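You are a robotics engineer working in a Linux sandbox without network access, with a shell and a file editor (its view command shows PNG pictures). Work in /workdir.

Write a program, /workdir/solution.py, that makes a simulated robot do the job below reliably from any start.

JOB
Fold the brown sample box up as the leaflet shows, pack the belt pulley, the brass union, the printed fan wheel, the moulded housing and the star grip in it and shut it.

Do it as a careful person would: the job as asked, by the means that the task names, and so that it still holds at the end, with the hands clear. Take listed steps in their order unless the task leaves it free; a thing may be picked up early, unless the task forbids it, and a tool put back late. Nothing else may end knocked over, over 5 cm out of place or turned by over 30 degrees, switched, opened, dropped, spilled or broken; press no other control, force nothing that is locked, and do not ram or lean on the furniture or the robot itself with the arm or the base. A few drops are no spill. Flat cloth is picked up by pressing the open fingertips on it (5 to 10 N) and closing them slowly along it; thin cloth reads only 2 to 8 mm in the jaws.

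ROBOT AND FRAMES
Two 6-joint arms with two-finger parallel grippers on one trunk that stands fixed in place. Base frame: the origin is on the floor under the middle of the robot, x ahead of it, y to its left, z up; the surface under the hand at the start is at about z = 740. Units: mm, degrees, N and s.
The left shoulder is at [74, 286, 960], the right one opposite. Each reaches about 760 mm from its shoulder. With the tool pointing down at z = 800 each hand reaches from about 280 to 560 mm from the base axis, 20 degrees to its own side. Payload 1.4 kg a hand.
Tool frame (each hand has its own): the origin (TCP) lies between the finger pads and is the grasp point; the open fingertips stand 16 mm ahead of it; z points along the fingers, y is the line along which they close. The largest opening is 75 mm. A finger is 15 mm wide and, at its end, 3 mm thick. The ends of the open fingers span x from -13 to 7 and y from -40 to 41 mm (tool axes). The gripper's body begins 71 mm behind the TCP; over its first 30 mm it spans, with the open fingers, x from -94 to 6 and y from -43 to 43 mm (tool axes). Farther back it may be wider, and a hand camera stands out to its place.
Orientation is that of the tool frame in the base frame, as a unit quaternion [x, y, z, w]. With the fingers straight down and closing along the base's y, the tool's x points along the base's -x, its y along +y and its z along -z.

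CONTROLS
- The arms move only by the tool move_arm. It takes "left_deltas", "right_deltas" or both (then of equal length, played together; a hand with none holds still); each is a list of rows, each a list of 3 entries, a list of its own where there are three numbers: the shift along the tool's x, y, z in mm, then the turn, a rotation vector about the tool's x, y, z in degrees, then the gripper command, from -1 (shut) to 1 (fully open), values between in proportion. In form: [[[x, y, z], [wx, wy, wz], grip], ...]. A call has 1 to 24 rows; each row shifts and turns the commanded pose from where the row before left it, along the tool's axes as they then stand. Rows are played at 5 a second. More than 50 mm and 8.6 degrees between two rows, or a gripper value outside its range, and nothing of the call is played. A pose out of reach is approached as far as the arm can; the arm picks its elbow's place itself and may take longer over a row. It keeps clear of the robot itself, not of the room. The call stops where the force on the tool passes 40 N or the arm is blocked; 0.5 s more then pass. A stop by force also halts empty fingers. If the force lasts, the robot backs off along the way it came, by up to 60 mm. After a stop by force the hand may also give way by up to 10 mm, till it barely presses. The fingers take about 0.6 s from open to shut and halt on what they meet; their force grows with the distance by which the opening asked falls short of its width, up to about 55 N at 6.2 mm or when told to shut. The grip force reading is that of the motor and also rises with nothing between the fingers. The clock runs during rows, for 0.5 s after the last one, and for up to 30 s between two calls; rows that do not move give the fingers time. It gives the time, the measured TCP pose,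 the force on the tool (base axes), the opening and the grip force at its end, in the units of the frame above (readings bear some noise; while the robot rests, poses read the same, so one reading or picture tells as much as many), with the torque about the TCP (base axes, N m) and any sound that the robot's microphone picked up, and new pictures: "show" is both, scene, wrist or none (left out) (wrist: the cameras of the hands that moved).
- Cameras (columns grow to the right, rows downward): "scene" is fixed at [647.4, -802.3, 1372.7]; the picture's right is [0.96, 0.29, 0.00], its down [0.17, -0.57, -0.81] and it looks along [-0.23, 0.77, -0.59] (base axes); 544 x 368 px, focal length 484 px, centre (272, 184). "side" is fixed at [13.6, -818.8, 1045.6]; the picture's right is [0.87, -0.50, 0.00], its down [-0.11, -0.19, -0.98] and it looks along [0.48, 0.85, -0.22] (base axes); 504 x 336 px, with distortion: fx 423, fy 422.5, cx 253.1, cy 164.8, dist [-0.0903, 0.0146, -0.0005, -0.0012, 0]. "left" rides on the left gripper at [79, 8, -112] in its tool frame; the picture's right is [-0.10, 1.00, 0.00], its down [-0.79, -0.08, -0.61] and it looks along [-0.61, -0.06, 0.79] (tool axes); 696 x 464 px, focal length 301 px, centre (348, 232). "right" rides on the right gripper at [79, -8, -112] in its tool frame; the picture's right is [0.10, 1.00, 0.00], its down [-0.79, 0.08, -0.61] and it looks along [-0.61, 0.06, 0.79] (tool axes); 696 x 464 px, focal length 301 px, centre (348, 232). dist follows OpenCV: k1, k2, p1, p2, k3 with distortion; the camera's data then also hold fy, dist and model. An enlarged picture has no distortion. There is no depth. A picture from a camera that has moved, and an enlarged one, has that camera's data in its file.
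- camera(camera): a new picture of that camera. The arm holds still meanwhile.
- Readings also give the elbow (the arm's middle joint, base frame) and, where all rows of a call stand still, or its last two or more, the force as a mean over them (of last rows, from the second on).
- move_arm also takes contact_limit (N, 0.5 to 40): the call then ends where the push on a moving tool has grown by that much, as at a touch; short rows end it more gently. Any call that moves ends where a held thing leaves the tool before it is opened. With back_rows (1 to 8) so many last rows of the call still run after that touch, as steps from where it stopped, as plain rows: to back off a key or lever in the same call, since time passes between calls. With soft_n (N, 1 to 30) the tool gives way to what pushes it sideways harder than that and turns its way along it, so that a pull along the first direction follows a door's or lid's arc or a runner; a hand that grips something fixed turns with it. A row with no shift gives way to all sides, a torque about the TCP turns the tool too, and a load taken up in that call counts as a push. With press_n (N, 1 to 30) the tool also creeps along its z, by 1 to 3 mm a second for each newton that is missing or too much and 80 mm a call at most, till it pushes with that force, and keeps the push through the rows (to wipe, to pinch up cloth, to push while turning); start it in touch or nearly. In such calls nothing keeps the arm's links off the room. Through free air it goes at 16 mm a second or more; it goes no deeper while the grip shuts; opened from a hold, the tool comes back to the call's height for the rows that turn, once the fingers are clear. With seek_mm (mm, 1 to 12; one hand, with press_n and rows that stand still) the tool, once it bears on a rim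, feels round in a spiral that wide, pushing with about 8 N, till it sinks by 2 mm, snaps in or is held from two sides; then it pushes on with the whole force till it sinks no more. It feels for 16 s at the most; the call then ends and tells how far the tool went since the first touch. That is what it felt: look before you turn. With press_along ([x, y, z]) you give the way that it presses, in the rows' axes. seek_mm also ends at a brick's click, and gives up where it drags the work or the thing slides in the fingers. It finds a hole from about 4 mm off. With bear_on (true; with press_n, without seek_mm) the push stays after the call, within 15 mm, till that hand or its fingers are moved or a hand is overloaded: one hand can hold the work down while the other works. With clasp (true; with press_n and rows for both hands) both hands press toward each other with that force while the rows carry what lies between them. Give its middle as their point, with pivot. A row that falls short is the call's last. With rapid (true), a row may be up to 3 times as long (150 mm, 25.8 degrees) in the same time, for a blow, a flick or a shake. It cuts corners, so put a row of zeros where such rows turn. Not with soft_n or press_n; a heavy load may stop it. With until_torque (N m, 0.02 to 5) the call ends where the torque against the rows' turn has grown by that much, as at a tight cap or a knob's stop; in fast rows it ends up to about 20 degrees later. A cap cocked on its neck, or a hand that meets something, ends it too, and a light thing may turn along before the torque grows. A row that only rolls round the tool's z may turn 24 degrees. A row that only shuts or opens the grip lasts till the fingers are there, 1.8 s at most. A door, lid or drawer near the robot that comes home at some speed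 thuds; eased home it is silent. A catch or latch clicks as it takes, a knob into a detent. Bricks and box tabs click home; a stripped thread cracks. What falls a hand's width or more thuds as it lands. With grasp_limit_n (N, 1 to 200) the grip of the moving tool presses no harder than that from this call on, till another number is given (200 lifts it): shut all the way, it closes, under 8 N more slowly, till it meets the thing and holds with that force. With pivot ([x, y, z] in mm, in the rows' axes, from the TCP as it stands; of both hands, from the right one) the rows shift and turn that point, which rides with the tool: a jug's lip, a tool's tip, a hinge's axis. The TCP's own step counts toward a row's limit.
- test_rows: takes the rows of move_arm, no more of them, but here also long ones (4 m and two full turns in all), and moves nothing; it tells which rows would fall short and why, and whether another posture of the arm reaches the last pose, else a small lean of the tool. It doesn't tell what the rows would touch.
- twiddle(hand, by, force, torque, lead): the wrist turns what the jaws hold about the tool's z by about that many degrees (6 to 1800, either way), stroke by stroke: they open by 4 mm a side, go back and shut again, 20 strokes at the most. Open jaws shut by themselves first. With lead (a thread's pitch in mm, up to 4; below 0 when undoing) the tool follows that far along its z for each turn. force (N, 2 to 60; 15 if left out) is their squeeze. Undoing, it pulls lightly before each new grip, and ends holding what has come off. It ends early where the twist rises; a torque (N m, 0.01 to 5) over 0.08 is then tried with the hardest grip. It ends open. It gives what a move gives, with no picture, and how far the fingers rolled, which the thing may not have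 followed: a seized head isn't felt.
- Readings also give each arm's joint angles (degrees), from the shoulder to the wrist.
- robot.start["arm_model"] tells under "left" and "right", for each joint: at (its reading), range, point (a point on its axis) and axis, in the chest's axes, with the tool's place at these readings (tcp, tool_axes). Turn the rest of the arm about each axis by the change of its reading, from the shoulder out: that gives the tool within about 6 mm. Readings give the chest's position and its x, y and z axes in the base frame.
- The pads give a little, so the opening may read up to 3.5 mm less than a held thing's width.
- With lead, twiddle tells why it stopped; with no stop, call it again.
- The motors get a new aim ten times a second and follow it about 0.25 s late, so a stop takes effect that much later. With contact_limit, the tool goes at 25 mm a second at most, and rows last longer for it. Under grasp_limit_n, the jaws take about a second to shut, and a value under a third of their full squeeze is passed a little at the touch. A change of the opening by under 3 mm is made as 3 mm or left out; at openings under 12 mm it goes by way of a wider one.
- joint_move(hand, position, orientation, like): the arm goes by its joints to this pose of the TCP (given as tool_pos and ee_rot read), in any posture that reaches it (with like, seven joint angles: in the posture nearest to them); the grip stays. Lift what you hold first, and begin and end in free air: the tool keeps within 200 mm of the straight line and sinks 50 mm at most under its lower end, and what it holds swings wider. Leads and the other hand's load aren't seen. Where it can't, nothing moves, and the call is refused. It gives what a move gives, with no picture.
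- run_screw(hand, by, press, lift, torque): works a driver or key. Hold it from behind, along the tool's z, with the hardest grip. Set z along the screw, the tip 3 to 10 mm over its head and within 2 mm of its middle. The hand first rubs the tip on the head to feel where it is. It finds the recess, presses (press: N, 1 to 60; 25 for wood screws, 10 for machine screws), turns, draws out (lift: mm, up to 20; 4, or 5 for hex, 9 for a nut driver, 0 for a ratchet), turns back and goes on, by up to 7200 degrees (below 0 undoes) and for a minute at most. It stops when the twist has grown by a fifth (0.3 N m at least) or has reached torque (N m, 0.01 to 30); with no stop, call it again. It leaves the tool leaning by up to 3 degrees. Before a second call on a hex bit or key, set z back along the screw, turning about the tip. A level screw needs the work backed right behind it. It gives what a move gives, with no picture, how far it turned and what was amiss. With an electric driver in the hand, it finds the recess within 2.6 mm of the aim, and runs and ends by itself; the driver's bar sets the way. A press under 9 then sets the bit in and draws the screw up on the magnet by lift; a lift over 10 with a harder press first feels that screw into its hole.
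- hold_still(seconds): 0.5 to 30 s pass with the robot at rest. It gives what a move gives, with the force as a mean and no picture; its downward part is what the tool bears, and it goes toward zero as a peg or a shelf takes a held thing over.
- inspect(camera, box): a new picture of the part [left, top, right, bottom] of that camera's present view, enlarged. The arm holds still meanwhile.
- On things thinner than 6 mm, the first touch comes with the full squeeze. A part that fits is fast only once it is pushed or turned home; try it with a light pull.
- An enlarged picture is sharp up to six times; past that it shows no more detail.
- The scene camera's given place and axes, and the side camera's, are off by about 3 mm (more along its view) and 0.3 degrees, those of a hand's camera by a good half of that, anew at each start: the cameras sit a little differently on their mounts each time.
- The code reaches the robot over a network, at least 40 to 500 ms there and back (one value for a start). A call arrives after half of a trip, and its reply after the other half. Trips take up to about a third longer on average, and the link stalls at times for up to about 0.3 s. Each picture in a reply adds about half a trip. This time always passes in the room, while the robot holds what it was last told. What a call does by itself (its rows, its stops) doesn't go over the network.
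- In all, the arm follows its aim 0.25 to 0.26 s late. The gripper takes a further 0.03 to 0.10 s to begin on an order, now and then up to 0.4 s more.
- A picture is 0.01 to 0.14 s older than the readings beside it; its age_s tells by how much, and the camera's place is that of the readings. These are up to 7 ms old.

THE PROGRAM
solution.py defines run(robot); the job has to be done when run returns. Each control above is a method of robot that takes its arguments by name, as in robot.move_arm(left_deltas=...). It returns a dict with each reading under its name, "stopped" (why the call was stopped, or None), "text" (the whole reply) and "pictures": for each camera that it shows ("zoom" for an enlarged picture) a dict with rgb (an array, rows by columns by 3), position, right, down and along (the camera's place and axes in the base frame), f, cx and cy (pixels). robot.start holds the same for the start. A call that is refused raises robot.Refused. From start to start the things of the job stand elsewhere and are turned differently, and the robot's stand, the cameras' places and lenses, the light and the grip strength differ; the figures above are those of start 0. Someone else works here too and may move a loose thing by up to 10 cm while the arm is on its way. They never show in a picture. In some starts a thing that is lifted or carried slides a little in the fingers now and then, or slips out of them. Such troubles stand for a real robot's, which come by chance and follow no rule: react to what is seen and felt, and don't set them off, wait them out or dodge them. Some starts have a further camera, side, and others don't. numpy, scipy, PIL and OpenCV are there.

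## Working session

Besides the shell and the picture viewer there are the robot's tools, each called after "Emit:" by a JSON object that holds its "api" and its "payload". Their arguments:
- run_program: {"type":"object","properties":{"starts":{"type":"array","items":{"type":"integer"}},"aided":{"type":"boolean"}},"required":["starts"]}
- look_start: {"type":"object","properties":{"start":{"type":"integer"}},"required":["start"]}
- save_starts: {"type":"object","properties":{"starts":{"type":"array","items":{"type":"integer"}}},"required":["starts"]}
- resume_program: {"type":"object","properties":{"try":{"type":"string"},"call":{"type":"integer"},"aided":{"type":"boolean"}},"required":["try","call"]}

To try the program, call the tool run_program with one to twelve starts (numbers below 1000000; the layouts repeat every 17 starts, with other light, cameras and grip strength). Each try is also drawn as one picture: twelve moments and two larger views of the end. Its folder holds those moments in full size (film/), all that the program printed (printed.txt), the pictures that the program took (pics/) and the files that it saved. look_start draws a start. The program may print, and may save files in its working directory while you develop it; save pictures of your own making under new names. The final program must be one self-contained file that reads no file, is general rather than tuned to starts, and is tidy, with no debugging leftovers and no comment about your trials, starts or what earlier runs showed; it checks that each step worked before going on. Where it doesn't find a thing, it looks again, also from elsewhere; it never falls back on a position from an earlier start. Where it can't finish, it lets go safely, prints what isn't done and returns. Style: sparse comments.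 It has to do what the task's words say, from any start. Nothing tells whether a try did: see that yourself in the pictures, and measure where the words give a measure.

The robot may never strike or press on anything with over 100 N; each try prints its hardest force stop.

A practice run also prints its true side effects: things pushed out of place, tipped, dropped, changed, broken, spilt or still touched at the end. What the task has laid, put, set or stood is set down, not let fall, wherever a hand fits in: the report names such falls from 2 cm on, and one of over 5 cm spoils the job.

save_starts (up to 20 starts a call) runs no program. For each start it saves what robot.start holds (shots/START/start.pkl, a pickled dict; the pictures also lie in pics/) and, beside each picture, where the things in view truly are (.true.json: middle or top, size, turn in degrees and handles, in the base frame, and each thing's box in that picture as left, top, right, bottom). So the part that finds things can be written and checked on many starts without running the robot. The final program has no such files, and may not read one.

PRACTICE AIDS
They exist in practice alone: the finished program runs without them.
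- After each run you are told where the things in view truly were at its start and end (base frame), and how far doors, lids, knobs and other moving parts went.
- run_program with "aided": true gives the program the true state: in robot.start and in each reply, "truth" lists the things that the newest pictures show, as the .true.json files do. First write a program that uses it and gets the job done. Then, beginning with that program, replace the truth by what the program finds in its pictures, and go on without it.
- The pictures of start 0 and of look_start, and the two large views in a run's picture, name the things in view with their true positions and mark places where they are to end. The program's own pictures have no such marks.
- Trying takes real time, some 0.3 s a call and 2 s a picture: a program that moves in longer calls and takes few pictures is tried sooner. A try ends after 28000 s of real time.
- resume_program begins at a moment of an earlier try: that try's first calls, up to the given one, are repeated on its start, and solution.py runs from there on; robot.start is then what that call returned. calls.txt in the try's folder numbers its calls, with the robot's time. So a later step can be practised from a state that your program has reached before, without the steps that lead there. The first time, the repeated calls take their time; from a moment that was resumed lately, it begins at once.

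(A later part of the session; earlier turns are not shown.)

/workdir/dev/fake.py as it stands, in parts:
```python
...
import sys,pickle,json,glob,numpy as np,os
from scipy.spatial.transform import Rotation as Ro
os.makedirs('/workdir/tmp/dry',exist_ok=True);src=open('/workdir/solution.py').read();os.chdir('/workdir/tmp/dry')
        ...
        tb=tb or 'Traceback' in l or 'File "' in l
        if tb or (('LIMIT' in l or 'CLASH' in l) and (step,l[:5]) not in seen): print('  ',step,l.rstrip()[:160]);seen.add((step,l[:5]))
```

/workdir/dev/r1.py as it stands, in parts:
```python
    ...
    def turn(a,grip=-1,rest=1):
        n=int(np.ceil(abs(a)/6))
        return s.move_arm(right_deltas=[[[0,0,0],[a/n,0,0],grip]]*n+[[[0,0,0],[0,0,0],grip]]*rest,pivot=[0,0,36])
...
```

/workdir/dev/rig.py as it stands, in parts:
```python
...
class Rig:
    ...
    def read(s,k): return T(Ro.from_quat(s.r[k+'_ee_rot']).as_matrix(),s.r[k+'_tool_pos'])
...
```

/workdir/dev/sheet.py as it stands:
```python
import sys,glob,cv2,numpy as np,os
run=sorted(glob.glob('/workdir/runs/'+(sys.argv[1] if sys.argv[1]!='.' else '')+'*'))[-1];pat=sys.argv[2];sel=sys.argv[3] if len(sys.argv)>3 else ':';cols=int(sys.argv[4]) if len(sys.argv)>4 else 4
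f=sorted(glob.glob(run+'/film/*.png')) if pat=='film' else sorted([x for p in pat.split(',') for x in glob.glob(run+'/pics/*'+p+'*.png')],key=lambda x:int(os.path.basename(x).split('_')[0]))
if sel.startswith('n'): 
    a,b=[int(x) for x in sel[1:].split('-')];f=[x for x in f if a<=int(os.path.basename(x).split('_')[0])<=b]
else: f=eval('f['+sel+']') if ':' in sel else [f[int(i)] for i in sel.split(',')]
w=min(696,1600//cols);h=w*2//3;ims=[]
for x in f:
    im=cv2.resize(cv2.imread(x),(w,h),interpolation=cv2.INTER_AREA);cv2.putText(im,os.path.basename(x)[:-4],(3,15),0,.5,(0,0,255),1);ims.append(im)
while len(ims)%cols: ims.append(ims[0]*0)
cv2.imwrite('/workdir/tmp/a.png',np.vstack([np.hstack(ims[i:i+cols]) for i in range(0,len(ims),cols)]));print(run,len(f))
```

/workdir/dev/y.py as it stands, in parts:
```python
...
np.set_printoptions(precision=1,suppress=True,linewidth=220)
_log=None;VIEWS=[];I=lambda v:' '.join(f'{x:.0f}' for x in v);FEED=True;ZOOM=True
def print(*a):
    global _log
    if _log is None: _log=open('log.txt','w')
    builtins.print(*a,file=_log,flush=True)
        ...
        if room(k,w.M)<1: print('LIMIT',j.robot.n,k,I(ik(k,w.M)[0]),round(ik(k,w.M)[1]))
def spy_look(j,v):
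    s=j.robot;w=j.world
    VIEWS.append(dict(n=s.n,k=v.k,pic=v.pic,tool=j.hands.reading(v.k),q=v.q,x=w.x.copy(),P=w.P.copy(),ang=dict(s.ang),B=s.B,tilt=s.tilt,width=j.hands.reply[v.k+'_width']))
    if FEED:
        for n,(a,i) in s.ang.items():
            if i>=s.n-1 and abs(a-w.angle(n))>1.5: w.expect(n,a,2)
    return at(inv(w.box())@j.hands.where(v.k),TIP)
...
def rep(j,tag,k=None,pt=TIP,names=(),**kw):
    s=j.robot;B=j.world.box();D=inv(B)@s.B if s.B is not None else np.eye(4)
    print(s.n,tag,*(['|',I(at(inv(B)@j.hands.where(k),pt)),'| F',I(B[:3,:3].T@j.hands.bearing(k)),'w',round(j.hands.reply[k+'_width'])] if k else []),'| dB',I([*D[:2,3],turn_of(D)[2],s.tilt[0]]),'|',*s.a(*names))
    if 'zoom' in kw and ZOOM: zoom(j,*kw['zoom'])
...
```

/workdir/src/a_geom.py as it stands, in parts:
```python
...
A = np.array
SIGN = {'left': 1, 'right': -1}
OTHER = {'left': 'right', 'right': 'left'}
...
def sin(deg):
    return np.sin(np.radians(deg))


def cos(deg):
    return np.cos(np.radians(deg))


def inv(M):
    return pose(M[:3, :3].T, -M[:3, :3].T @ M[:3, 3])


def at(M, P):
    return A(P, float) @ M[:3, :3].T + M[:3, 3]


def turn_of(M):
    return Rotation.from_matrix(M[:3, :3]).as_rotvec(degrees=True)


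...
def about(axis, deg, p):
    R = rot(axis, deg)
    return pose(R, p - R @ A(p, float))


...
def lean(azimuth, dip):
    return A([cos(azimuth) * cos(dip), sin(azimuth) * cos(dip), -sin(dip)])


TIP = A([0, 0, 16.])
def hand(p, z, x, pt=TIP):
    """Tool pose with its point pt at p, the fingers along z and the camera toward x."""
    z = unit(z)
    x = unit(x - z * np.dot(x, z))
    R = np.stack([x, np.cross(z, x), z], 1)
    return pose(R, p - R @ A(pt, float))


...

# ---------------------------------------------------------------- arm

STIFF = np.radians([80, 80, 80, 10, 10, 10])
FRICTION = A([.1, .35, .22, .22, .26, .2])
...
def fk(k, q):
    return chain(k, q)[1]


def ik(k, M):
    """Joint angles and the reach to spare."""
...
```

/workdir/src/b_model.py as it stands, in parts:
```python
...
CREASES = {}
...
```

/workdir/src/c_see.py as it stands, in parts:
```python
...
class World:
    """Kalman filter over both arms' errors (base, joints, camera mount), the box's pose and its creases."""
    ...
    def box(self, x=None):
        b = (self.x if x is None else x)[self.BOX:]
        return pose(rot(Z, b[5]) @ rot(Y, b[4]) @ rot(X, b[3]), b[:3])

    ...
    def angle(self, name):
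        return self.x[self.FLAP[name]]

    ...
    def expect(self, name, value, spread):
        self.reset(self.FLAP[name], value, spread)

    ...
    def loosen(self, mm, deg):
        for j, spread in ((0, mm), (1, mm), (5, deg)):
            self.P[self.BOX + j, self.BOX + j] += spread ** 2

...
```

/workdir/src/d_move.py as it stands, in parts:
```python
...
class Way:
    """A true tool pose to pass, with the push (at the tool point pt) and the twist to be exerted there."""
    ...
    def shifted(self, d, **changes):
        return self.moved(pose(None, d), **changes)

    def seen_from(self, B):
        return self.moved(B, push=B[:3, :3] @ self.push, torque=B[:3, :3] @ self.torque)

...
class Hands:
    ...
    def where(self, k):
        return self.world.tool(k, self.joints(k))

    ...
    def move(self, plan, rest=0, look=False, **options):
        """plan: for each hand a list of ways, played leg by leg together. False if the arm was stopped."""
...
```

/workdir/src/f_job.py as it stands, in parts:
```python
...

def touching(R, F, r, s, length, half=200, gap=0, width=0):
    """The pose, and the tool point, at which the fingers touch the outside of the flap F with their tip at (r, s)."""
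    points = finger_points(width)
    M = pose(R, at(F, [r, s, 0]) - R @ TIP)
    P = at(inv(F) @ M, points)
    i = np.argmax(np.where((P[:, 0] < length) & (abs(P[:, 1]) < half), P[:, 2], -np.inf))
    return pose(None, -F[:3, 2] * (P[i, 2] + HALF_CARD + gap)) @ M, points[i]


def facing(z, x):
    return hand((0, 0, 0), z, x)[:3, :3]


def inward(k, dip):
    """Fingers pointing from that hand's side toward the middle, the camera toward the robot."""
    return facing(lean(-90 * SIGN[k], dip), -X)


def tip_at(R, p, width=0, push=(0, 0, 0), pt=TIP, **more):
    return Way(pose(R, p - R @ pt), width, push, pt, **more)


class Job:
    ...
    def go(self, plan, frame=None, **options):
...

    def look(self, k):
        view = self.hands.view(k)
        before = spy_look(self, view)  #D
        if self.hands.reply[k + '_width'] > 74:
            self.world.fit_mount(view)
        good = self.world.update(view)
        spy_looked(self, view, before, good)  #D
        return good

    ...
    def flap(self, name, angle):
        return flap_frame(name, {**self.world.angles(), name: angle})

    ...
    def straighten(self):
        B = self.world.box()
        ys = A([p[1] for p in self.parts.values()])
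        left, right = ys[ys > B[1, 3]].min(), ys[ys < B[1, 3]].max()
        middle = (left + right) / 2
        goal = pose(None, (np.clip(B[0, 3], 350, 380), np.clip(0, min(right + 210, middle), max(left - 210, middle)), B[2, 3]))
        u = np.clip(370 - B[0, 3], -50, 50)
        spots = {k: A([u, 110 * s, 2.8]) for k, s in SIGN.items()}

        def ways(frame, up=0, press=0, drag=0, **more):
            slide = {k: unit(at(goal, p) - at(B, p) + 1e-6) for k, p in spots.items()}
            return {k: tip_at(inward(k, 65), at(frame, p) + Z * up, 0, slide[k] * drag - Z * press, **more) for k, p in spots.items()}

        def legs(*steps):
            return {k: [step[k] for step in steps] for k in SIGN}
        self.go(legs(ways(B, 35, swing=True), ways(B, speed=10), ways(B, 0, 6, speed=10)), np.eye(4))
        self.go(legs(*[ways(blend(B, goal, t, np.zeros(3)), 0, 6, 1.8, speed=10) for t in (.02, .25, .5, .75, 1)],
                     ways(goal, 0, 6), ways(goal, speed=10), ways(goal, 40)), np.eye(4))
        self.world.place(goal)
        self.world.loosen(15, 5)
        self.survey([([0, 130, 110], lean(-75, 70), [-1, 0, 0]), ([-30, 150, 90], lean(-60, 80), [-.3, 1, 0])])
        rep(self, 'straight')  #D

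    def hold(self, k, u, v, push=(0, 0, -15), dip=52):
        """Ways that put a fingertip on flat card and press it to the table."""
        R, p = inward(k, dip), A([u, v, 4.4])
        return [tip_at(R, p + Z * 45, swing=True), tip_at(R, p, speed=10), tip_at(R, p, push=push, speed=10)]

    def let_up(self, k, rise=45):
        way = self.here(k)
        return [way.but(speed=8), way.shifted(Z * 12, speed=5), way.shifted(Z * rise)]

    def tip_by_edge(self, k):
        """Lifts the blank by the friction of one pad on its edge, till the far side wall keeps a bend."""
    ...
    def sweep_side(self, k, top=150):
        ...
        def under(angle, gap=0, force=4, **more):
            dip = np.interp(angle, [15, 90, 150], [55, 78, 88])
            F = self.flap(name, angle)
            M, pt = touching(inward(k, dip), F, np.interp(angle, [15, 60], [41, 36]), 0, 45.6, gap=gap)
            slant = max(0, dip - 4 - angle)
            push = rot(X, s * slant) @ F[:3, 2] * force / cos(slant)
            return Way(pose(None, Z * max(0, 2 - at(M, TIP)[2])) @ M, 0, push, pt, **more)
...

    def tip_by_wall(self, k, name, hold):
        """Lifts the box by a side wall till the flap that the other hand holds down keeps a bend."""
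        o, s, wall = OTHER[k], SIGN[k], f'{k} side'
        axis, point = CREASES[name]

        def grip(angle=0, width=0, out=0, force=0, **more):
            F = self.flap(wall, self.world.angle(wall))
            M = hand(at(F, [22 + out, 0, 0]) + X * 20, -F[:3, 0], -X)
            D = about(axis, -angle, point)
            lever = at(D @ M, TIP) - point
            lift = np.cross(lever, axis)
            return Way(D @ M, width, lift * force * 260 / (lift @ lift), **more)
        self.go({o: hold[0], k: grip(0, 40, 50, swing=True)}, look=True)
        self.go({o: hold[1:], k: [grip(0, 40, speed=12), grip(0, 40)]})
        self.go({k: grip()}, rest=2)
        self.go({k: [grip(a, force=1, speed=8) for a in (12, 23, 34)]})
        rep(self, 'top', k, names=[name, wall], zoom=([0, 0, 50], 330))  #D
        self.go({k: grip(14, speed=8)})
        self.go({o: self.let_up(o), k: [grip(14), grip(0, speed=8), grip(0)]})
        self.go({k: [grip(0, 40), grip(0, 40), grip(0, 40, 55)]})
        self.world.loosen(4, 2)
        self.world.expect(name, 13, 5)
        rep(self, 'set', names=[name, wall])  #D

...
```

View /workdir/tmp/a.png

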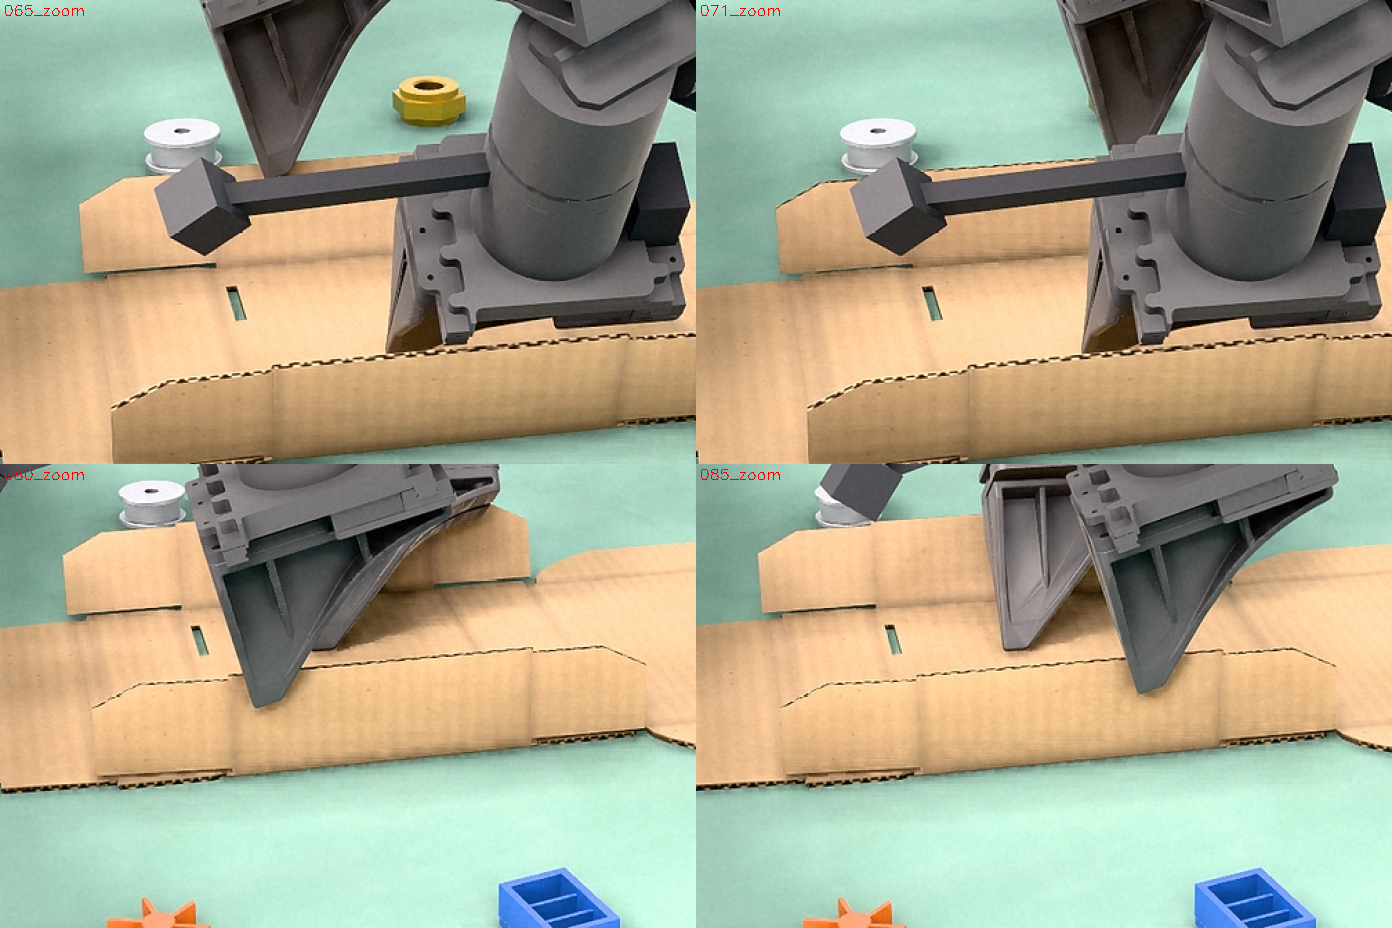

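```bash
cd /workdir
python3 - <<'E'
s=open('src/f_job.py').read()
a=s.index("    def tip_by_wall");s=s[:a]+'''    def tip_by_wall(self, k, name, hold, top=34, u=20, rake=15):
        """Lifts the box by a side wall till the flap that the other hand holds down keeps a bend."""
        o, wall = OTHER[k], f'{k} side'
        axis, point = CREASES[name]

        def grip(angle=0, width=0, out=0, force=0, **more):
            F = self.flap(wall, self.world.angle(wall))
            M = hand(at(F, [22 + out, 0, 0]) + X * u, X * sin(rake) - F[:3, 0] * cos(rake), -X)
            D = about(axis, -angle, point)
            lever = at(D @ M, TIP) - point
            lift = np.cross(lever, axis)
            return Way(D @ M, width, lift * force * 260 / (lift @ lift), **more)
        self.go({o: hold[0], k: grip(0, 40, 50, swing=True)}, look=True)
        self.go({o: hold[1:], k: [grip(0, 40, speed=12), grip(0, 40)]})
        self.go({k: grip()}, rest=2)
        self.go({k: [grip(a * top, force=1, speed=8) for a in (.35, .7, 1)]})
        rep(self, 'top', k, names=[name, wall], zoom=([0, 0, 50], 330))  #D
        self.go({k: grip(.45 * top, speed=8)})
        self.go({o: self.let_up(o), k: [grip(.45 * top), grip(0, speed=8), grip(0)]})
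        self.go({k: [grip(0, 40), grip(0, 40), grip(0, 40, 55)]})
        self.world.loosen(4, 2)
        self.world.expect(name, .55 * (top - 12), 4)
        rep(self, 'set', names=[name, wall])  #D

    def turn_ear(self, k, end, top=140):
        name, first = f'{k} {end} ear', 30 if end == 'front' else 0

        def grip(angle, width=0, out=0, **more):
            F = self.flap(name, angle)
            up = F[:3, 1] * np.sign(F[2, 1])
            return Way(hand(at(F, [42, 0, 0]) + up * (out - 4), -up, -F[:3, 0]), width, **more)
        self.go({k: [grip(first, 60, 50, swing=True), grip(first, 60, speed=12)]})
        self.go({k: grip(first)}, rest=1)
        rep(self, f'{end} ear', k, names=[name, f'{k} side'])  #D
        self.go({k: [grip(a, speed=14) for a in np.linspace(first, top, 6)[1:]]}, rest=1)
        rep(self, 'top', k, names=[name, f'{k} side'], zoom=([0, SIGN[k] * 70, 20], 200))  #D
        self.go({k: [grip(a, speed=15) for a in (115, 95, 78)] + [grip(78, 24), grip(78, 24), grip(78, 24, 50)]})
        self.world.expect(name, 75, 5)
        rep(self, 'rest', names=[name, f'{k} side'])  #D

    def fold_ears(self, k):
        o, s = OTHER[k], SIGN[k]
        hold = self.hold(o, 0, -s * 25, (0, 0, -10), 60)
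        self.go({o: hold[0], k: tip_at(inward(k, 75), [-10, s * 120, 90], 75, swing=True)}, look=True)
        self.go({o: hold[1:]})
        for end in ('front', 'back'):
            self.turn_ear(k, end)
        self.go({o: self.let_up(o, 70)})

    def tip_front(self):
        self.tip_by_wall('left', 'front', self.hold('right', -106, -18, (1, 0, -15), R=facing(lean(20, 76), -Y)), 42, 30, -10)

    def roll_front(self):
        k, o = 'left', 'right'
        R = facing(lean(0, 88), Y)

        def rear(u, z, push=(0, 0), width=0, **more):
            """The finger on the box's side, with its tip at u, z."""
            return tip_at(R, A([u, 22, z]), width, [push[0], 0, push[1]], A([0, width / 2 * np.sign(R[0, 1]), 16]), **more)

        def edge(a, force=1.8, gap=0, **more):
            push = A([cos(12), sin(12)]) * force / sin(a + 12)
            return rear(-73.5 - gap - 95 * cos(a), 95 * sin(a) - np.interp(a, [50, 90], [10, 19]), push, **more)

        def over(b):
            n = A([cos(b), -sin(b)])
            u, z = A([-69, 46.9]) + 32 * A([sin(b), cos(b)]) - 3 * n
            return rear(u, z, 5 * n + [.5, 0], max(0, min(u + 84, b)), speed=6)

        def down(c):
            n = A([-sin(c), -cos(c)])
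            u, z = A([-62.2, 46.9]) + (25 + c / 9) * A([cos(c), -sin(c)]) - 1.4 * n
            return rear(u, z, [n[0] * 2, n[1] * 6.5 - 1], u + np.interp(c, [0, 45], [84, 72]), speed=4)
        hold = self.hold(o, 35, -35, (-2, 0, -16), R=facing(lean(90, 65), [-1, -1, 0]))
        self.go({o: hold[0], k: rear(-150, 110, width=75, swing=True)}, look=True)
        start = self.world.angle('front')
        self.go({o: hold[1:], k: [edge(start, 0, 8).shifted(Z * 40), edge(start, 0, 8, speed=12)]})
        self.go({k: [edge(start, 1, speed=5)] + [edge(a, speed=8) for a in np.linspace(start + 8, 90, 7)]})
        names = ['front', 'top', 'inner', 'left front ear', 'left side', 'right front ear', 'right side']  #D
        rep(self, 'up', k, names=names, zoom=([-60, 0, 40], 220))  #D
        self.go({k: [over(b) for b in (15, 30, 45)]})
        rep(self, 'b45', k, names=names, zoom=([-60, 0, 40], 220))  #D
        self.go({k: [over(b) for b in (60, 75, 90)]})
        rep(self, 'b90', k, names=names, zoom=([-60, 0, 40], 220))  #D
        self.go({k: [down(c) for c in (15, 30, 45)]})
        rep(self, 'c45', k, names=names, zoom=([-60, 0, 40], 220))  #D
        self.go({k: [down(c) for c in (60, 75, 90)]})
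        rep(self, 'c90', k, names=names, zoom=([-60, 0, 40], 220))  #D
        self.go({k: tip_at(R, A([-65.6, 22, 12]))}, rest=2)
        rep(self, 'shut', k, names=names)  #D
        self.go({k: [tip_at(R, A([-65.6, 22, z]), 40) for z in (12, 12, 12, 100)], o: self.let_up(o, 70)})
        rep(self, 'free', k, names=names, zoom=([-60, 0, 40], 220))  #D

    def steps(self):
        return [('calibrate', self.calibrate), ('straighten', self.straighten),
                ('tip left', lambda: self.tip_by_edge('right')), ('left side', lambda: self.sweep_side('left')),
                ('tip right', lambda: self.tip_by_wall('left', 'right side', self.hold('right', 20, -116))),
                ('right side', lambda: self.sweep_side('right')),
                ('left ears', lambda: self.fold_ears('left')), ('right ears', lambda: self.fold_ears('right')),
                ('tip front', self.tip_front), ('front', self.roll_front)]
'''
s=s.replace("def hold(self, k, u, v, push=(0, 0, -15), dip=52):","def hold(self, k, u, v, push=(0, 0, -15), dip=52, R=None):").replace("R, p = inward(k, dip), A([u, v, 4.4])","R, p = inward(k, dip) if R is None else R, A([u, v, 4.4])")
s=s.replace("np.clip(B[0, 3], 350, 380)","380")
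open('src/f_job.py','w').write(s)
s=open('dev/y.py').read()
s=s.replace("def spy_look(j,v):",'''    n=max(map(len,plan.values()));worst={}
    for i in range(n):
        P={}
        for k in SIGN:
            w=plan[k][min(i,len(plan[k])-1)] if k in plan else None
            P[k]=at(w.M if w else j.hands.where(k),BODY)
        worst['hands']=min(worst.get('hands',99),np.sqrt(((P['left'][:,None]-P['right'][None])**2).sum(2)).min())
        for k in plan:
            worst['beam '+k]=min(worst.get('beam '+k,99),np.hypot(np.maximum(P[k][:,0]-130,0),np.maximum(abs(P[k][:,2]-870)-25,0)).min()-10)
            worst['table '+k]=min(worst.get('table '+k,99),P[k][:,2].min()-750)
    for k,v in worst.items():
        if v<12: print('CLASH',j.robot.n,k,round(v))
BODY=A([(x,y,z) for x in np.linspace(-94,6,8) for y in np.linspace(-43,43,7) for z in(-68,-86)]+[(-44+30*cos(a),30*sin(a),z) for a in range(0,360,30) for z in range(-100,-260,-15)]+[(83+a,b,-122+c) for a in(-13,13) for b in(-18,0,18) for c in(-13,13)]+[(x,0,-122) for x in range(-10,80,15)]+[(x,y,z) for x,z in((-52,-32),(-75,-42),(-98,-52),(5,-40)) for y in(-16,16)],float)
def spy_look(j,v):''')
open('dev/y.py','w').write(s)
s=open('dev/fake.py').read()
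s=s.replace("(step,l[:5]) not in seen","(step,l[:5],l.split()[2]) not in seen").replace("seen.add((step,l[:5]))","seen.add((step,l[:5],(l.split()+['']*3)[2]))")
open('dev/fake.py','w').write(s)
E
dev/b; python3 dev/fake.py 4 13 5
```

```text
layout 4 sim time 225
   tip left CLASH 15 table left -22
   left side CLASH 24 table right -35
   tip right CLASH 31 table right -25
   right side CLASH 41 table left -30
   left ears CLASH 56 table right -9
   right ears CLASH 71 table left -6
   tip front CLASH 78 table right 7
   front CLASH 94 hands 7
   front CLASH 94 table right -18
layout 13 sim time 224
   tip left CLASH 15 table left -23
   left side CLASH 24 table right -32
   tip right CLASH 31 table right -23
   right side CLASH 41 table left -32
   left ears CLASH 56 table right -7
   right ears CLASH 71 table left -7
   tip front CLASH 78 table right 9
   front CLASH 94 hands 5
   front CLASH 94 table right -16
layout 5 sim time 227
   calibrate LIMIT 3 right 48 10 133 17 86 137 256
   tip left CLASH 15 table left -22
   left side CLASH 24 table right -36
   tip right CLASH 31 table right -26
   right side CLASH 41 table left -29
   left ears CLASH 56 table right -10
   right ears CLASH 71 table left -5
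   tip front CLASH 78 table right 6
   front CLASH 94 hands 7
   front CLASH 94 table right -19
```

Emit:
{"api": "run_program", "payload": {"starts": [4,13], "aided": true}}

```text
start 4: the program ran to its end; ended at 249 s after 81 calls; force stops 0; side effects: none; picture: runs/023_start4/film.png
truly, at the start (base frame, mm): brown sample box middle [415.0, -12.0, 741.0], turned -87.0 degrees; belt pulley middle [312.0, 252.0, 748.0], turned -93.0 degrees; brown sample box inside top [417.0, -12.0, 743.0], turned -87.0 degrees; brass union middle [420.0, 229.0, 749.0], turned -16.0 degrees; printed fan wheel middle [243.0, -194.0, 749.0], turned -96.0 degrees; moulded housing middle [393.0, -239.0, 748.0], turned 61.0 degrees; star grip middle [308.0, -313.0, 749.0], turned -71.0 degrees; brown sample box left front ear middle [314.0, 96.0, 741.0], turned to -0.0 degrees (shut 90.0, open 0.0); brown sample box left side middle [408.0, 102.0, 741.0], turned to 0.0 degrees (shut 90.0, open 0.0); brown sample box front wall middle [324.0, -18.0, 741.0], turned to -0.0 degrees (shut 90.0, open 0.0); brown sample box wall top middle [298.0, -20.0, 741.0], turned to -0.0 degrees (shut 90.0, open 0.0); brown sample box inner wall middle [272.0, -21.0, 741.0], turned to 0.0 degrees (shut 90.0, open 0.0); brown sample box right front ear middle [328.0, -132.0, 741.0], turned to -0.0 degrees (shut 90.0, open 0.0); brown sample box left back ear middle [499.0, 107.0, 741.0], turned to 0.0 degrees (shut 90.0, open 0.0); brown sample box back wall middle [507.0, -7.0, 741.0], turned to -0.0 degrees (shut 90.0, open 0.0); brown sample box right side middle [422.0, -126.0, 741.0], turned to 0.0 degrees (shut 90.0, open 0.0)
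truly, at the end (base frame, mm): brown sample box middle [383.0, 15.0, 742.0], turned -88.0 degrees; belt pulley middle [312.0, 252.0, 748.0], turned -93.0 degrees; brown sample box inside top [385.0, 15.0, 743.0], turned -88.0 degrees; brass union middle [420.0, 229.0, 749.0], turned -16.0 degrees; printed fan wheel middle [243.0, -194.0, 749.0], turned -96.0 degrees; moulded housing middle [393.0, -239.0, 748.0], turned 61.0 degrees; star grip middle [308.0, -313.0, 749.0], turned -71.0 degrees; brown sample box front wall middle [292.0, 11.0, 747.0], turned to 15.2 degrees (shut 90.0, open 0.0); brown sample box wall top middle [267.0, 10.0, 754.0], turned to 1.3 degrees (shut 90.0, open 0.0); brown sample box right front ear middle [312.0, -60.0, 771.0], turned to 73.8 degrees (shut 90.0, open 0.0); brown sample box inner wall middle [243.0, 9.0, 762.0], turned to 0.2 degrees (shut 90.0, open 0.0); brown sample box left side middle [379.0, 112.0, 763.0], turned to 75.3 degrees (shut 90.0, open 0.0); brown sample box left front ear middle [307.0, 82.0, 770.0], turned to 74.0 degrees (shut 90.0, open 0.0); brown sample box left back ear middle [458.0, 93.0, 769.0], turned to 60.2 degrees (shut 90.0, open 0.0); brown sample box right side middle [387.0, -83.0, 763.0], turned to 72.9 degrees (shut 90.0, open 0.0); brown sample box back wall middle [475.0, 18.0, 742.0], turned to -0.0 degrees (shut 90.0, open 0.0)
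truly, parts that move: brown sample box left front ear turns from 90 (shut) to 0 (open) degrees: -0 at the start, -5.2 to 138.7 on the way, 74 at the end; brown sample box left side turns from 90 (shut) to 0 (open) degrees: 0 at the start, 0 to 137 on the way, 75.3 at the end; brown sample box front wall turns from 90 (shut) to 0 (open) degrees: -0 at the start, -0.1 to 39.8 on the way, 15.2 at the end; brown sample box wall top turns from 90 (shut) to 0 (open) degrees: -0 at the start, -0 to 3 on the way, 1.3 at the end; brown sample box inner wall turns from 90 (shut) to 0 (open) degrees: 0 at the start, 0 to 0.2 on the way, 0.2 at the end; brown sample box right front ear turns from 90 (shut) to 0 (open) degrees: -0 at the start, -2.5 to 138.4 on the way, 73.8 at the end; brown sample box left back ear turns from 90 (shut) to 0 (open) degrees: 0 at the start, -5.2 to 139.9 on the way, 60.2 at the end; brown sample box back wall turns from 90 (shut) to 0 (open) degrees: -0 at the start, -0.7 to 5.1 on the way, -0 at the end

start 13: the program ran to its end; ended at 252 s after 97 calls; force stops 0; side effects: none; picture: runs/023_start13/film.png
truly, at the start (base frame, mm): brown sample box middle [404.0, -59.0, 741.0], turned -89.0 degrees; belt pulley middle [320.0, 217.0, 748.0], turned -58.0 degrees; brown sample box inside top [406.0, -59.0, 743.0], turned -89.0 degrees; brass union middle [452.0, 261.0, 749.0], turned -21.0 degrees; printed fan wheel middle [285.0, -249.0, 749.0], turned -98.0 degrees; moulded housing middle [430.0, -262.0, 748.0], turned 105.0 degrees; star grip middle [356.0, -331.0, 749.0], turned -88.0 degrees; brown sample box right front ear middle [313.0, -175.0, 741.0], turned to -0.0 degrees (shut 90.0, open 0.0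); brown sample box right side middle [407.0, -173.0, 741.0], turned to 0.0 degrees (shut 90.0, open 0.0); brown sample box left front ear middle [307.0, 53.0, 741.0], turned to -0.0 degrees (shut 90.0, open 0.0); brown sample box front wall middle [312.0, -61.0, 741.0], turned to -0.0 degrees (shut 90.0, open 0.0); brown sample box wall top middle [286.0, -62.0, 741.0], turned to -0.0 degrees (shut 90.0, open 0.0); brown sample box inner wall middle [261.0, -62.0, 741.0], turned to 0.0 degrees (shut 90.0, open 0.0); brown sample box right back ear middle [498.0, -170.0, 741.0], turned to 0.0 degrees (shut 90.0, open 0.0); brown sample box left side middle [401.0, 55.0, 741.0], turned to 0.0 degrees (shut 90.0, open 0.0); brown sample box back wall middle [496.0, -56.0, 741.0], turned to -0.0 degrees (shut 90.0, open 0.0)
truly, at the end (base frame, mm): brown sample box middle [388.0, -16.0, 742.0], turned -89.0 degrees; belt pulley middle [320.0, 217.0, 748.0], turned -58.0 degrees; brown sample box inside top [390.0, -16.0, 743.0], turned -89.0 degrees; brass union middle [452.0, 261.0, 749.0], turned -21.0 degrees; printed fan wheel middle [285.0, -249.0, 749.0], turned -98.0 degrees; moulded housing middle [430.0, -262.0, 748.0], turned 105.0 degrees; star grip middle [356.0, -331.0, 749.0], turned -88.0 degrees; brown sample box left side middle [387.0, 83.0, 763.0], turned to 71.6 degrees (shut 90.0, open 0.0); brown sample box left back ear middle [465.0, 62.0, 770.0], turned to 63.3 degrees (shut 90.0, open 0.0); brown sample box inner wall middle [248.0, -18.0, 761.0], turned to -0.0 degrees (shut 90.0, open 0.0); brown sample box wall top middle [272.0, -17.0, 754.0], turned to 1.3 degrees (shut 90.0, open 0.0); brown sample box left front ear middle [313.0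, 56.0, 771.0], turned to 72.1 degrees (shut 90.0, open 0.0); brown sample box front wall middle [297.0, -17.0, 747.0], turned to 14.9 degrees (shut 90.0, open 0.0); brown sample box right front ear middle [315.0, -90.0, 772.0], turned to 72.4 degrees (shut 90.0, open 0.0); brown sample box left lid wing middle [568.0, 90.0, 742.0], turned to 1.1 degrees (shut 90.0, open 0.0); brown sample box back wall middle [480.0, -15.0, 742.0], turned to -0.1 degrees (shut 90.0, open 0.0)
truly, parts that move: brown sample box right front ear turns from 90 (shut) to 0 (open) degrees: -0 at the start, -2.8 to 139.1 on the way, 72.4 at the end; brown sample box right side turns from 90 (shut) to 0 (open) degrees: 0 at the start, -0.1 to 135.8 on the way, 70.4 at the end; brown sample box left front ear turns from 90 (shut) to 0 (open) degrees: -0 at the start, -3.3 to 138.7 on the way, 72.1 at the end; brown sample box front wall turns from 90 (shut) to 0 (open) degrees: -0 at the start, -0.1 to 37 on the way, 14.9 at the end; brown sample box wall top turns from 90 (shut) to 0 (open) degrees: -0 at the start, -0 to 5 on the way, 1.3 at the end; brown sample box inner wall turns from 90 (shut) to 0 (open) degrees: 0 at the start, 0 to 0 on the way, -0 at the end; brown sample box right back ear turns from 90 (shut) to 0 (open) degrees: 0 at the start, -2.8 to 139.6 on the way, 74.3 at the end; brown sample box left side turns from 90 (shut) to 0 (open) degrees: 0 at the start, 0 to 136.1 on the way, 71.6 at the end
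```

```bash
cd /workdir; for d in $(ls -d runs/* | tail -2); do echo == $d; sed -n '/# tip right/,$p' $d/log.txt | grep -v -e under -e a60; done
```

```text
== runs/023_start13
# tip right 25 75
29 top | 19 54 125 | F 6 -7 3 w 2 | dB 6 -19 -0 34 | 32.9 71.4
33 set | dB 6 -4 -0 0 | 12.7 70.8
# right side 33 95
39 a150 | -1 -68 28 | F 7 7 -4 w 0 | dB 5 -3 0 0 | 135.8
42 rest | dB 5 -4 0 0 | 72.6
# left ears 42 117
47 front ear | -103 77 27 | F -0 -0 -0 w 2 | dB 5 -3 0 0 | 29.4 70.2
48 top | -32 70 29 | F 2 -2 0 w 2 | dB 5 -3 0 0 | 138.7 70.1
50 rest | dB 5 -3 0 0 | 72.8 69.6
52 back ear | 108 98 19 | F 4 -1 -1 w 2 | dB 5 -3 0 0 | -0.1 69.9
54 top | 35 73 29 | F -1 1 2 w 2 | dB 5 -2 0 0 | 139.8 70.6
56 rest | dB 5 -2 0 0 | 74.3 70.5
# right ears 57 160
62 front ear | -103 -77 28 | F -0 0 -0 w 2 | dB 6 -3 0 0 | 30.0 70.3
63 top | -30 -70 31 | F 1 -0 0 w 2 | dB 6 -3 0 0 | 139.1 69.6
65 rest | dB 6 -3 0 0 | 73.1 70.0
67 back ear | 108 -98 20 | F 0 1 -1 w 2 | dB 6 -3 0 0 | -0.8 69.5
69 top | 35 -71 29 | F -9 -3 2 w 2 | dB 6 -3 0 0 | 139.6 71.0
71 rest | dB 6 -3 0 0 | 74.3 70.5
# tip front 72 205
76 top | -9 97 88 | F -4 0 2 w 2 | dB -13 -2 -0 42 | 37.0 71.8
80 set | dB 3 -4 -0 0 | 14.9 71.6
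# front 80 223
SHORT 81 left hand out of reach, approached as far as the arm can: row 4 (row 4: the arm would meet the other arm; short by 8.0 mm and 3.0 degrees)
  look 81 right 71 [ 9.3 -1.1 -0.1]
  look 81 left 4 [0. 0. 0.]
SHORT 82 right hand out of reach, approached as far as the arm can: row 1 (row 1: the arm would meet the other arm; short by 6.0 mm and 0.0 degrees)
CLASH 82 hands 0
84 up | 50 184 108 | F 0 0 -0 w 0 | dB 13 -8 -2 0 | 14.9 1.3 -0.0 72.1 71.6 72.4 70.4
CLASH 85 hands 2
86 b45 | 56 198 92 | F -0 0 -1 w 35 | dB 13 -8 -2 0 | 14.9 1.3 -0.0 72.1 71.6 72.4 70.4
CLASH 87 hands 1
88 b90 | 33 175 68 | F -2 0 -1 w 48 | dB 13 -8 -2 0 | 14.9 1.3 -0.0 72.1 71.6 72.4 70.4
CLASH 89 hands 2
90 c45 | 20 162 46 | F -0 0 -1 w 32 | dB 13 -8 -2 0 | 14.9 1.3 -0.0 72.1 71.6 72.4 70.4
CLASH 91 hands 2
92 c90 | 18 153 44 | F 1 -1 -1 w 11 | dB 13 -8 -2 0 | 14.9 1.3 -0.0 72.1 71.6 72.4 70.4
CLASH 93 hands 3
94 shut | 30 164 43 | F 2 -0 1 w 0 | dB 13 -8 -2 0 | 14.9 1.3 -0.0 72.1 71.6 72.4 70.4
CLASH 94 hands 1
96 free | 51 187 128 | F 9 -3 2 w 40 | dB 13 -8 -2 0 | 14.9 1.3 -0.0 72.1 71.6 72.4 (70.4)
== runs/023_start4
# tip right 25 82
29 top | 18 55 125 | F 8 -9 4 w 2 | dB -1 -10 1 34 | 31.5 75.3
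33 set | dB 0 3 1 0 | 12.9 74.5
# right side 33 105
39 a150 | -3 -68 28 | F 2 4 -5 w 0 | dB -2 5 1 0 | 135.6
42 rest | dB -2 5 1 0 | 74.4
# left ears 42 128
47 front ear | -101 77 27 | F -1 1 -2 w 2 | dB -1 5 1 0 | 29.5 73.2
48 top | -31 70 30 | F 0 -0 0 w 2 | dB -2 6 1 0 | 138.7 73.0
50 rest | dB -2 6 1 0 | 74.6 72.7
52 back ear | 108 98 18 | F 2 0 -1 w 2 | dB -2 6 1 0 | -0.4 72.8
54 top | 35 72 25 | F 2 -1 2 w 2 | dB -2 6 2 0 | 139.9 73.2
56 rest | dB -2 6 1 0 | 76.4 73.1
# right ears 57 177
62 front ear | -103 -75 25 | F 1 1 -1 w 2 | dB -1 6 2 0 | 29.9 72.5
63 top | -31 -67 28 | F -1 1 -0 w 2 | dB -2 5 1 0 | 138.4 71.4
65 rest | dB -2 5 1 0 | 74.5 72.2
67 back ear | 109 -96 17 | F 1 1 0 w 2 | dB -2 5 1 0 | -0.8 72.4
69 top | 34 -70 24 | F 3 2 0 w 2 | dB -2 5 1 0 | 140.1 73.5
71 rest | dB -2 5 1 0 | 76.5 72.9
# tip front 72 226
76 top | -7 96 88 | F -5 1 -0 w 2 | dB -21 4 0 42 | 39.8 75.1
80 set | dB -7 5 0 0 | 15.2 75.3
# front 80 247
STOP 81 stopped in row 5 (left hand): the arm was blocked (arm near the other arm); the commanded pose is now the measured one
Traceback (most recent call last):
  File "solution.py", line 854, in run
    marks[n]=pickle.dumps(snapshot(j));print('#',n,spy.n,round(spy.t));f()
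                                                                       ~^^
  File "solution.py", line 752, in roll_front
    self.go({o: hold[0], k: rear(-150, 110, width=75, swing=True)}, look=True)
    ~~~~~~~^^^^^^^^^^^^^^^^^^^^^^^^^^^^^^^^^^^^^^^^^^^^^^^^^^^^^^^^^^^^^^^^^^^
  File "solution.py", line 565, in go
    raise Failed('the arm was stopped')
<run_path>.Failed: the arm was stopped
```

```bash
cd /workdir; python3 - <<'E'
s=open('src/a_geom.py').read()
s+='''

HULL = A([(x, y, z) for x in np.linspace(-94, 6, 8) for y in np.linspace(-43, 43, 7) for z in (-68, -86)]
         + [(30 * cos(a) - 44, 30 * sin(a), z) for a in range(0, 360, 30) for z in range(-100, -260, -15)]
         + [(x, y, z) for x in (70, 96) for y in (-18, 0, 18) for z in (-135, -109)]
         + [(x, 0, -122) for x in range(-10, 80, 15)]
         + [(x, y, z) for x, z in ((-52, -32), (-75, -42), (-98, -52), (5, -40)) for y in (-16, 16)])


def gap(M0, M1):
    """The distance between two grippers."""
    return cdist(at(M0, HULL), at(M1, HULL)).min()
'''
s=s.replace("from scipy.spatial.transform","from scipy.spatial.distance import cdist\nfrom scipy.spatial.transform")
# keep the arm section last
h=s[s.index("\n\nHULL = "):];s=s[:s.index("\n\nHULL = ")]
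s=s.replace("\n\n# ---------------------------------------------------------------- arm",h+"\n\n# ---------------------------------------------------------------- arm")
open('src/a_geom.py','w').write(s)
s=open('src/f_job.py').read()
s=s.replace("def touching(R, F, r, s, length, half=200, gap=0, width=0)","def touching(R, F, r, s, length, half=200, apart=0, width=0)").replace("HALF_CARD + gap)) @ M","HALF_CARD + apart)) @ M").replace("45.6, gap=gap)","45.6, apart=gap)")
s=s.replace('''    def look(self, k):''','''    def travel(self, plan, ceiling=75, frame=None, **options):
        """Takes the hands over the box, and round each other, to these ways."""
        B = self.world.box() if frame is None else frame
        starts = {k: self.hands.where(k) for k in SIGN}
        ends = {k: plan[k].seen_from(B) if k in plan else Way(starts[k]) for k in SIGN}

        def between(k, t, out):
            q = ik(k, starts[k])[0] * (1 - t) + ik(k, ends[k].M)[0] * t
            p = at(starts[k], TIP) * (1 - t) + at(ends[k].M, TIP) * t
            if k in plan:
                p = A([p[0], p[1] + SIGN[k] * out * sin(180 * t), max(p[2], B[2, 3] + ceiling)])
            return tip_at(fk(k, q)[:3, :3], p, ends[k].width if t else None, speed=40)
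        for out in range(0, 151, 30):
            gaps = [gap(*(between(k, t, out).M for k in SIGN)) for t in np.linspace(0, 1, 13)]
            if min(gaps[1:-1]) > min(35, gaps[0], gaps[-1]) - 1:
                break
        self.go({k: [between(k, t, out) for t in (0, .25, .5, .75, 1)] + [ends[k]] for k in plan}, np.eye(4), **options)

    def look(self, k):''')
import re
s=re.sub(r"self\.go\((\{o: hold\[0\], k: .*?), swing=True\)\}, look=True\)",r"self.travel(\1)}, look=True)",s)
s=s.replace("tip_at(R, p + Z * 45, swing=True)","tip_at(R, p + Z * 55)")
s=s.replace("self.go({k: [grip(first, 60, 50, swing=True), grip(first, 60, speed=12)]})\n        self.go({k: grip(first)}, rest=1)","self.travel({k: grip(first, 60, 50)})\n        self.go({k: [grip(first, 60, speed=12), grip(first)]}, rest=1)")
s=s.replace("42, 30, -10)","42, 5, -10)").replace("def turn_ear(self, k, end, top=140)","def turn_ear(self, k, end, top=146)")
open('src/f_job.py','w').write(s)
s=open('dev/y.py').read()
a=s.index("BODY=A(");b=s.index("def spy_look(j")
s=s[:a]+s[b:];s=s.replace("BODY","HULL").replace("if v<12:","if v<12 and not(DRY and 'table' in k):").replace("FEED=True;","DRY=False;FEED=True;")
open('dev/y.py','w').write(s)
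E
grep -n "swing" src/f_job.py; dev/b; python3 dev/fake.py 4 13; dev/b "from=023_start13:tip front"
```

```text
81:            self.go({k: Way(hand(A(p) * [1, s, 1], z * [1, s, 1], A(x) * [1, s, 1]), 75, swing=True, speed=40)
103:        self.go(legs(ways(B, 35, swing=True), ways(B, speed=10), ways(B, 0, 6, speed=10)), np.eye(4))
layout 4 sim time 237
   front CLASH 94 hands 7
layout 13 sim time 236
   front CLASH 94 hands 5
resume 023_start13 call 72
```

```bash
cd /workdir; python3 - <<'E'
s=open('src/f_job.py').read()
s=s.replace("for z in (12, 12, 12, 100)], o: self.let_up(o, 70)})","for z in (12, 12, 12, 70)]})\n        self.go({o: self.let_up(o, 30)})")
open('src/f_job.py','w').write(s)
E
dev/b "from=023_start13:tip front"
```

```text
resume 023_start13 call 72
```

Emit:
{"api": "resume_program", "payload": {"try": "023_start13", "call": 72, "aided": true}}

```text
start 13: the program ran to its end; ended at 228 s after 9 calls; force stops 0; side effects: none; picture: runs/024_start13/film.png
truly, at the start (base frame, mm): brown sample box middle [404.0, -59.0, 741.0], turned -89.0 degrees; belt pulley middle [320.0, 217.0, 748.0], turned -58.0 degrees; brown sample box inside top [406.0, -59.0, 743.0], turned -89.0 degrees; brass union middle [452.0, 261.0, 749.0], turned -21.0 degrees; printed fan wheel middle [285.0, -249.0, 749.0], turned -98.0 degrees; moulded housing middle [430.0, -262.0, 748.0], turned 105.0 degrees; star grip middle [356.0, -331.0, 749.0], turned -88.0 degrees; brown sample box right front ear middle [313.0, -175.0, 741.0], turned to -0.0 degrees (shut 90.0, open 0.0); brown sample box right side middle [407.0, -173.0, 741.0], turned to 0.0 degrees (shut 90.0, open 0.0); brown sample box left front ear middle [307.0, 53.0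, 741.0], turned to -0.0 degrees (shut 90.0, open 0.0); brown sample box front wall middle [312.0, -61.0, 741.0], turned to -0.0 degrees (shut 90.0, open 0.0); brown sample box wall top middle [286.0, -62.0, 741.0], turned to -0.0 degrees (shut 90.0, open 0.0); brown sample box inner wall middle [261.0, -62.0, 741.0], turned to 0.0 degrees (shut 90.0, open 0.0); brown sample box right back ear middle [498.0, -170.0, 741.0], turned to 0.0 degrees (shut 90.0, open 0.0); brown sample box left side middle [401.0, 55.0, 741.0], turned to 0.0 degrees (shut 90.0, open 0.0); brown sample box back wall middle [496.0, -56.0, 741.0], turned to -0.0 degrees (shut 90.0, open 0.0)
truly, at the end (base frame, mm): brown sample box middle [389.0, -18.0, 741.0], turned -89.0 degrees; belt pulley middle [320.0, 217.0, 748.0], turned -58.0 degrees; brown sample box inside top [390.0, -18.0, 743.0], turned -89.0 degrees; brass union middle [452.0, 261.0, 749.0], turned -21.0 degrees; printed fan wheel middle [285.0, -249.0, 749.0], turned -98.0 degrees; moulded housing middle [430.0, -262.0, 748.0], turned 105.0 degrees; star grip middle [356.0, -331.0, 749.0], turned -88.0 degrees; brown sample box right back ear middle [462.0, -93.0, 771.0], turned to 74.3 degrees (shut 90.0, open 0.0); brown sample box right side middle [390.0, -117.0, 763.0], turned to 70.4 degrees (shut 90.0, open 0.0); brown sample box inner wall middle [249.0, -20.0, 763.0], turned to -0.0 degrees (shut 90.0, open 0.0); brown sample box right front ear middle [315.0, -92.0, 772.0], turned to 72.4 degrees (shut 90.0, open 0.0); brown sample box back wall middle [481.0, -17.0, 741.0], turned to 0.0 degrees (shut 90.0, open 0.0); brown sample box wall top middle [273.0, -19.0, 755.0], turned to 1.4 degrees (shut 90.0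, open 0.0); brown sample box left front ear middle [313.0, 54.0, 772.0], turned to 72.1 degrees (shut 90.0, open 0.0); brown sample box front wall middle [298.0, -19.0, 748.0], turned to 16.3 degrees (shut 90.0, open 0.0); brown sample box left back ear middle [465.0, 60.0, 770.0], turned to 63.3 degrees (shut 90.0, open 0.0)
truly, parts that move: brown sample box right front ear turns from 90 (shut) to 0 (open) degrees: -0 at the start, -2.8 to 139.1 on the way, 72.4 at the end; brown sample box right side turns from 90 (shut) to 0 (open) degrees: 0 at the start, -0.1 to 135.8 on the way, 70.4 at the end; brown sample box left front ear turns from 90 (shut) to 0 (open) degrees: -0 at the start, -3.3 to 138.7 on the way, 72.1 at the end; brown sample box front wall turns from 90 (shut) to 0 (open) degrees: -0 at the start, -0.1 to 39 on the way, 16.3 at the end; brown sample box wall top turns from 90 (shut) to 0 (open) degrees: -0 at the start, -0 to 3.4 on the way, 1.4 at the end; brown sample box inner wall turns from 90 (shut) to 0 (open) degrees: 0 at the start, 0 to 0 on the way, -0 at the end; brown sample box right back ear turns from 90 (shut) to 0 (open) degrees: 0 at the start, -2.8 to 139.6 on the way, 74.3 at the end; brown sample box left side turns from 90 (shut) to 0 (open) degrees: 0 at the start, 0 to 136.1 on the way, 71.3 at the end
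```

```bash
cd /workdir; dev/lg; python3 dev/sheet.py . zoom -6: 3
```

```text
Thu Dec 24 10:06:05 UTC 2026
== runs/024_start13
# tip front 72 205
76 top | -30 98 71 | F -7 1 -0 w 2 | dB -13 -3 -0 42 | 39.0 71.3
80 set | dB 4 -6 -0 0 | 16.3 71.3
# front 80 224
STOP 81 stopped in row 18 (left hand): the arm was blocked (arm near the robot's body); the commanded pose is now the measured one
hot(j));print('#',n,spy.n,round(spy.t));f()
                                                                       ~^^
  File "solution.py", line 783, in roll_front
    self.travel({o: hold[0], k: rear(-150, 110, width=75)}, look=True)
    ~~~~~~~~~~~^^^^^^^^^^^^^^^^^^^^^^^^^^^^^^^^^^^^^^^^^^^^^^^^^^^^^^^
  File "solution.py", line 599, in travel
    self.go({k: [between(k, t, out) for t in (0, .25, .5, .75, 1)] + [ends[k]] for k in plan}, np.eye(4), **options)
    ~~~~~~~^^^^^^^^^^^^^^^^^^^^^^^^^^^^^^^^^^^^^^^^^^^^^^^^^^^^^^^^^^^^^^^^^^^^^^^^^^^^^^^^^^^^^^^^^^^^^^^^^^^^^^^^^
  File "solution.py", line 578, in go
    raise Failed('the arm was stopped')
<run_path>.Failed: the arm was stopped

/workdir/runs/024_start13 1
```

View /workdir/tmp/a.png

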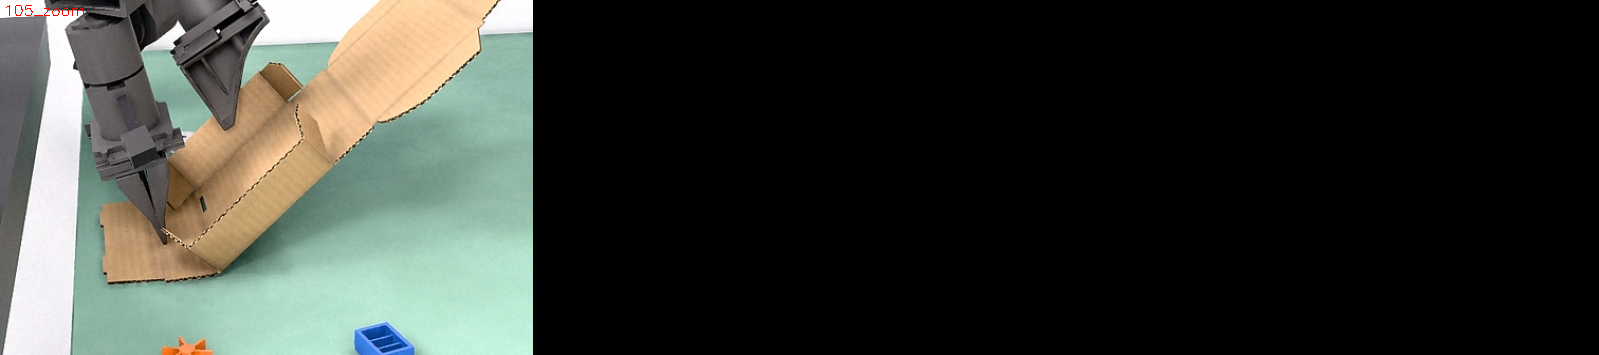

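```bash
cd /workdir; cat > dev/p1.py <<'E'
def run(robot):
    r=robot.start
    w=World(740);h=Hands(robot,w)
    h.move({'right':Way(hand([330,-260,900],-Z,-X),0,swing=True),'left':Way(hand([330,60,900],-Z,[-1,1,0]),0,swing=True)})
    first=True
    for nm,x,z in(('camY',Y,lean(0,90)),('camY80',Y,lean(0,80)),('cam-X',-X,lean(0,90))):
      for y in(-60,22,100,170):
        out=[]
        for zz in(750,775,800,830,860,900):
            M=h.sent['left'];rows=[]
            for xx in np.arange(300,130,-8.):
                N=hand([xx,y,zz],z,x);D=inv(M)@N;M=N;rows.append([D[:3,3].tolist(),turn_of(D).tolist(),-1])
            t=robot.test_rows(left_deltas=rows)['text']
            if first: print(t[:600]);first=False
            import re
            m=re.search(r'row (\d+)',t);out.append((300-8*(int(m.group(1))-1),'B' if 'body' in t else '?') if m else '-')
        print(nm,y,*out)
E
dev/b add=dev/p1.py
```

```text
(no output)
```

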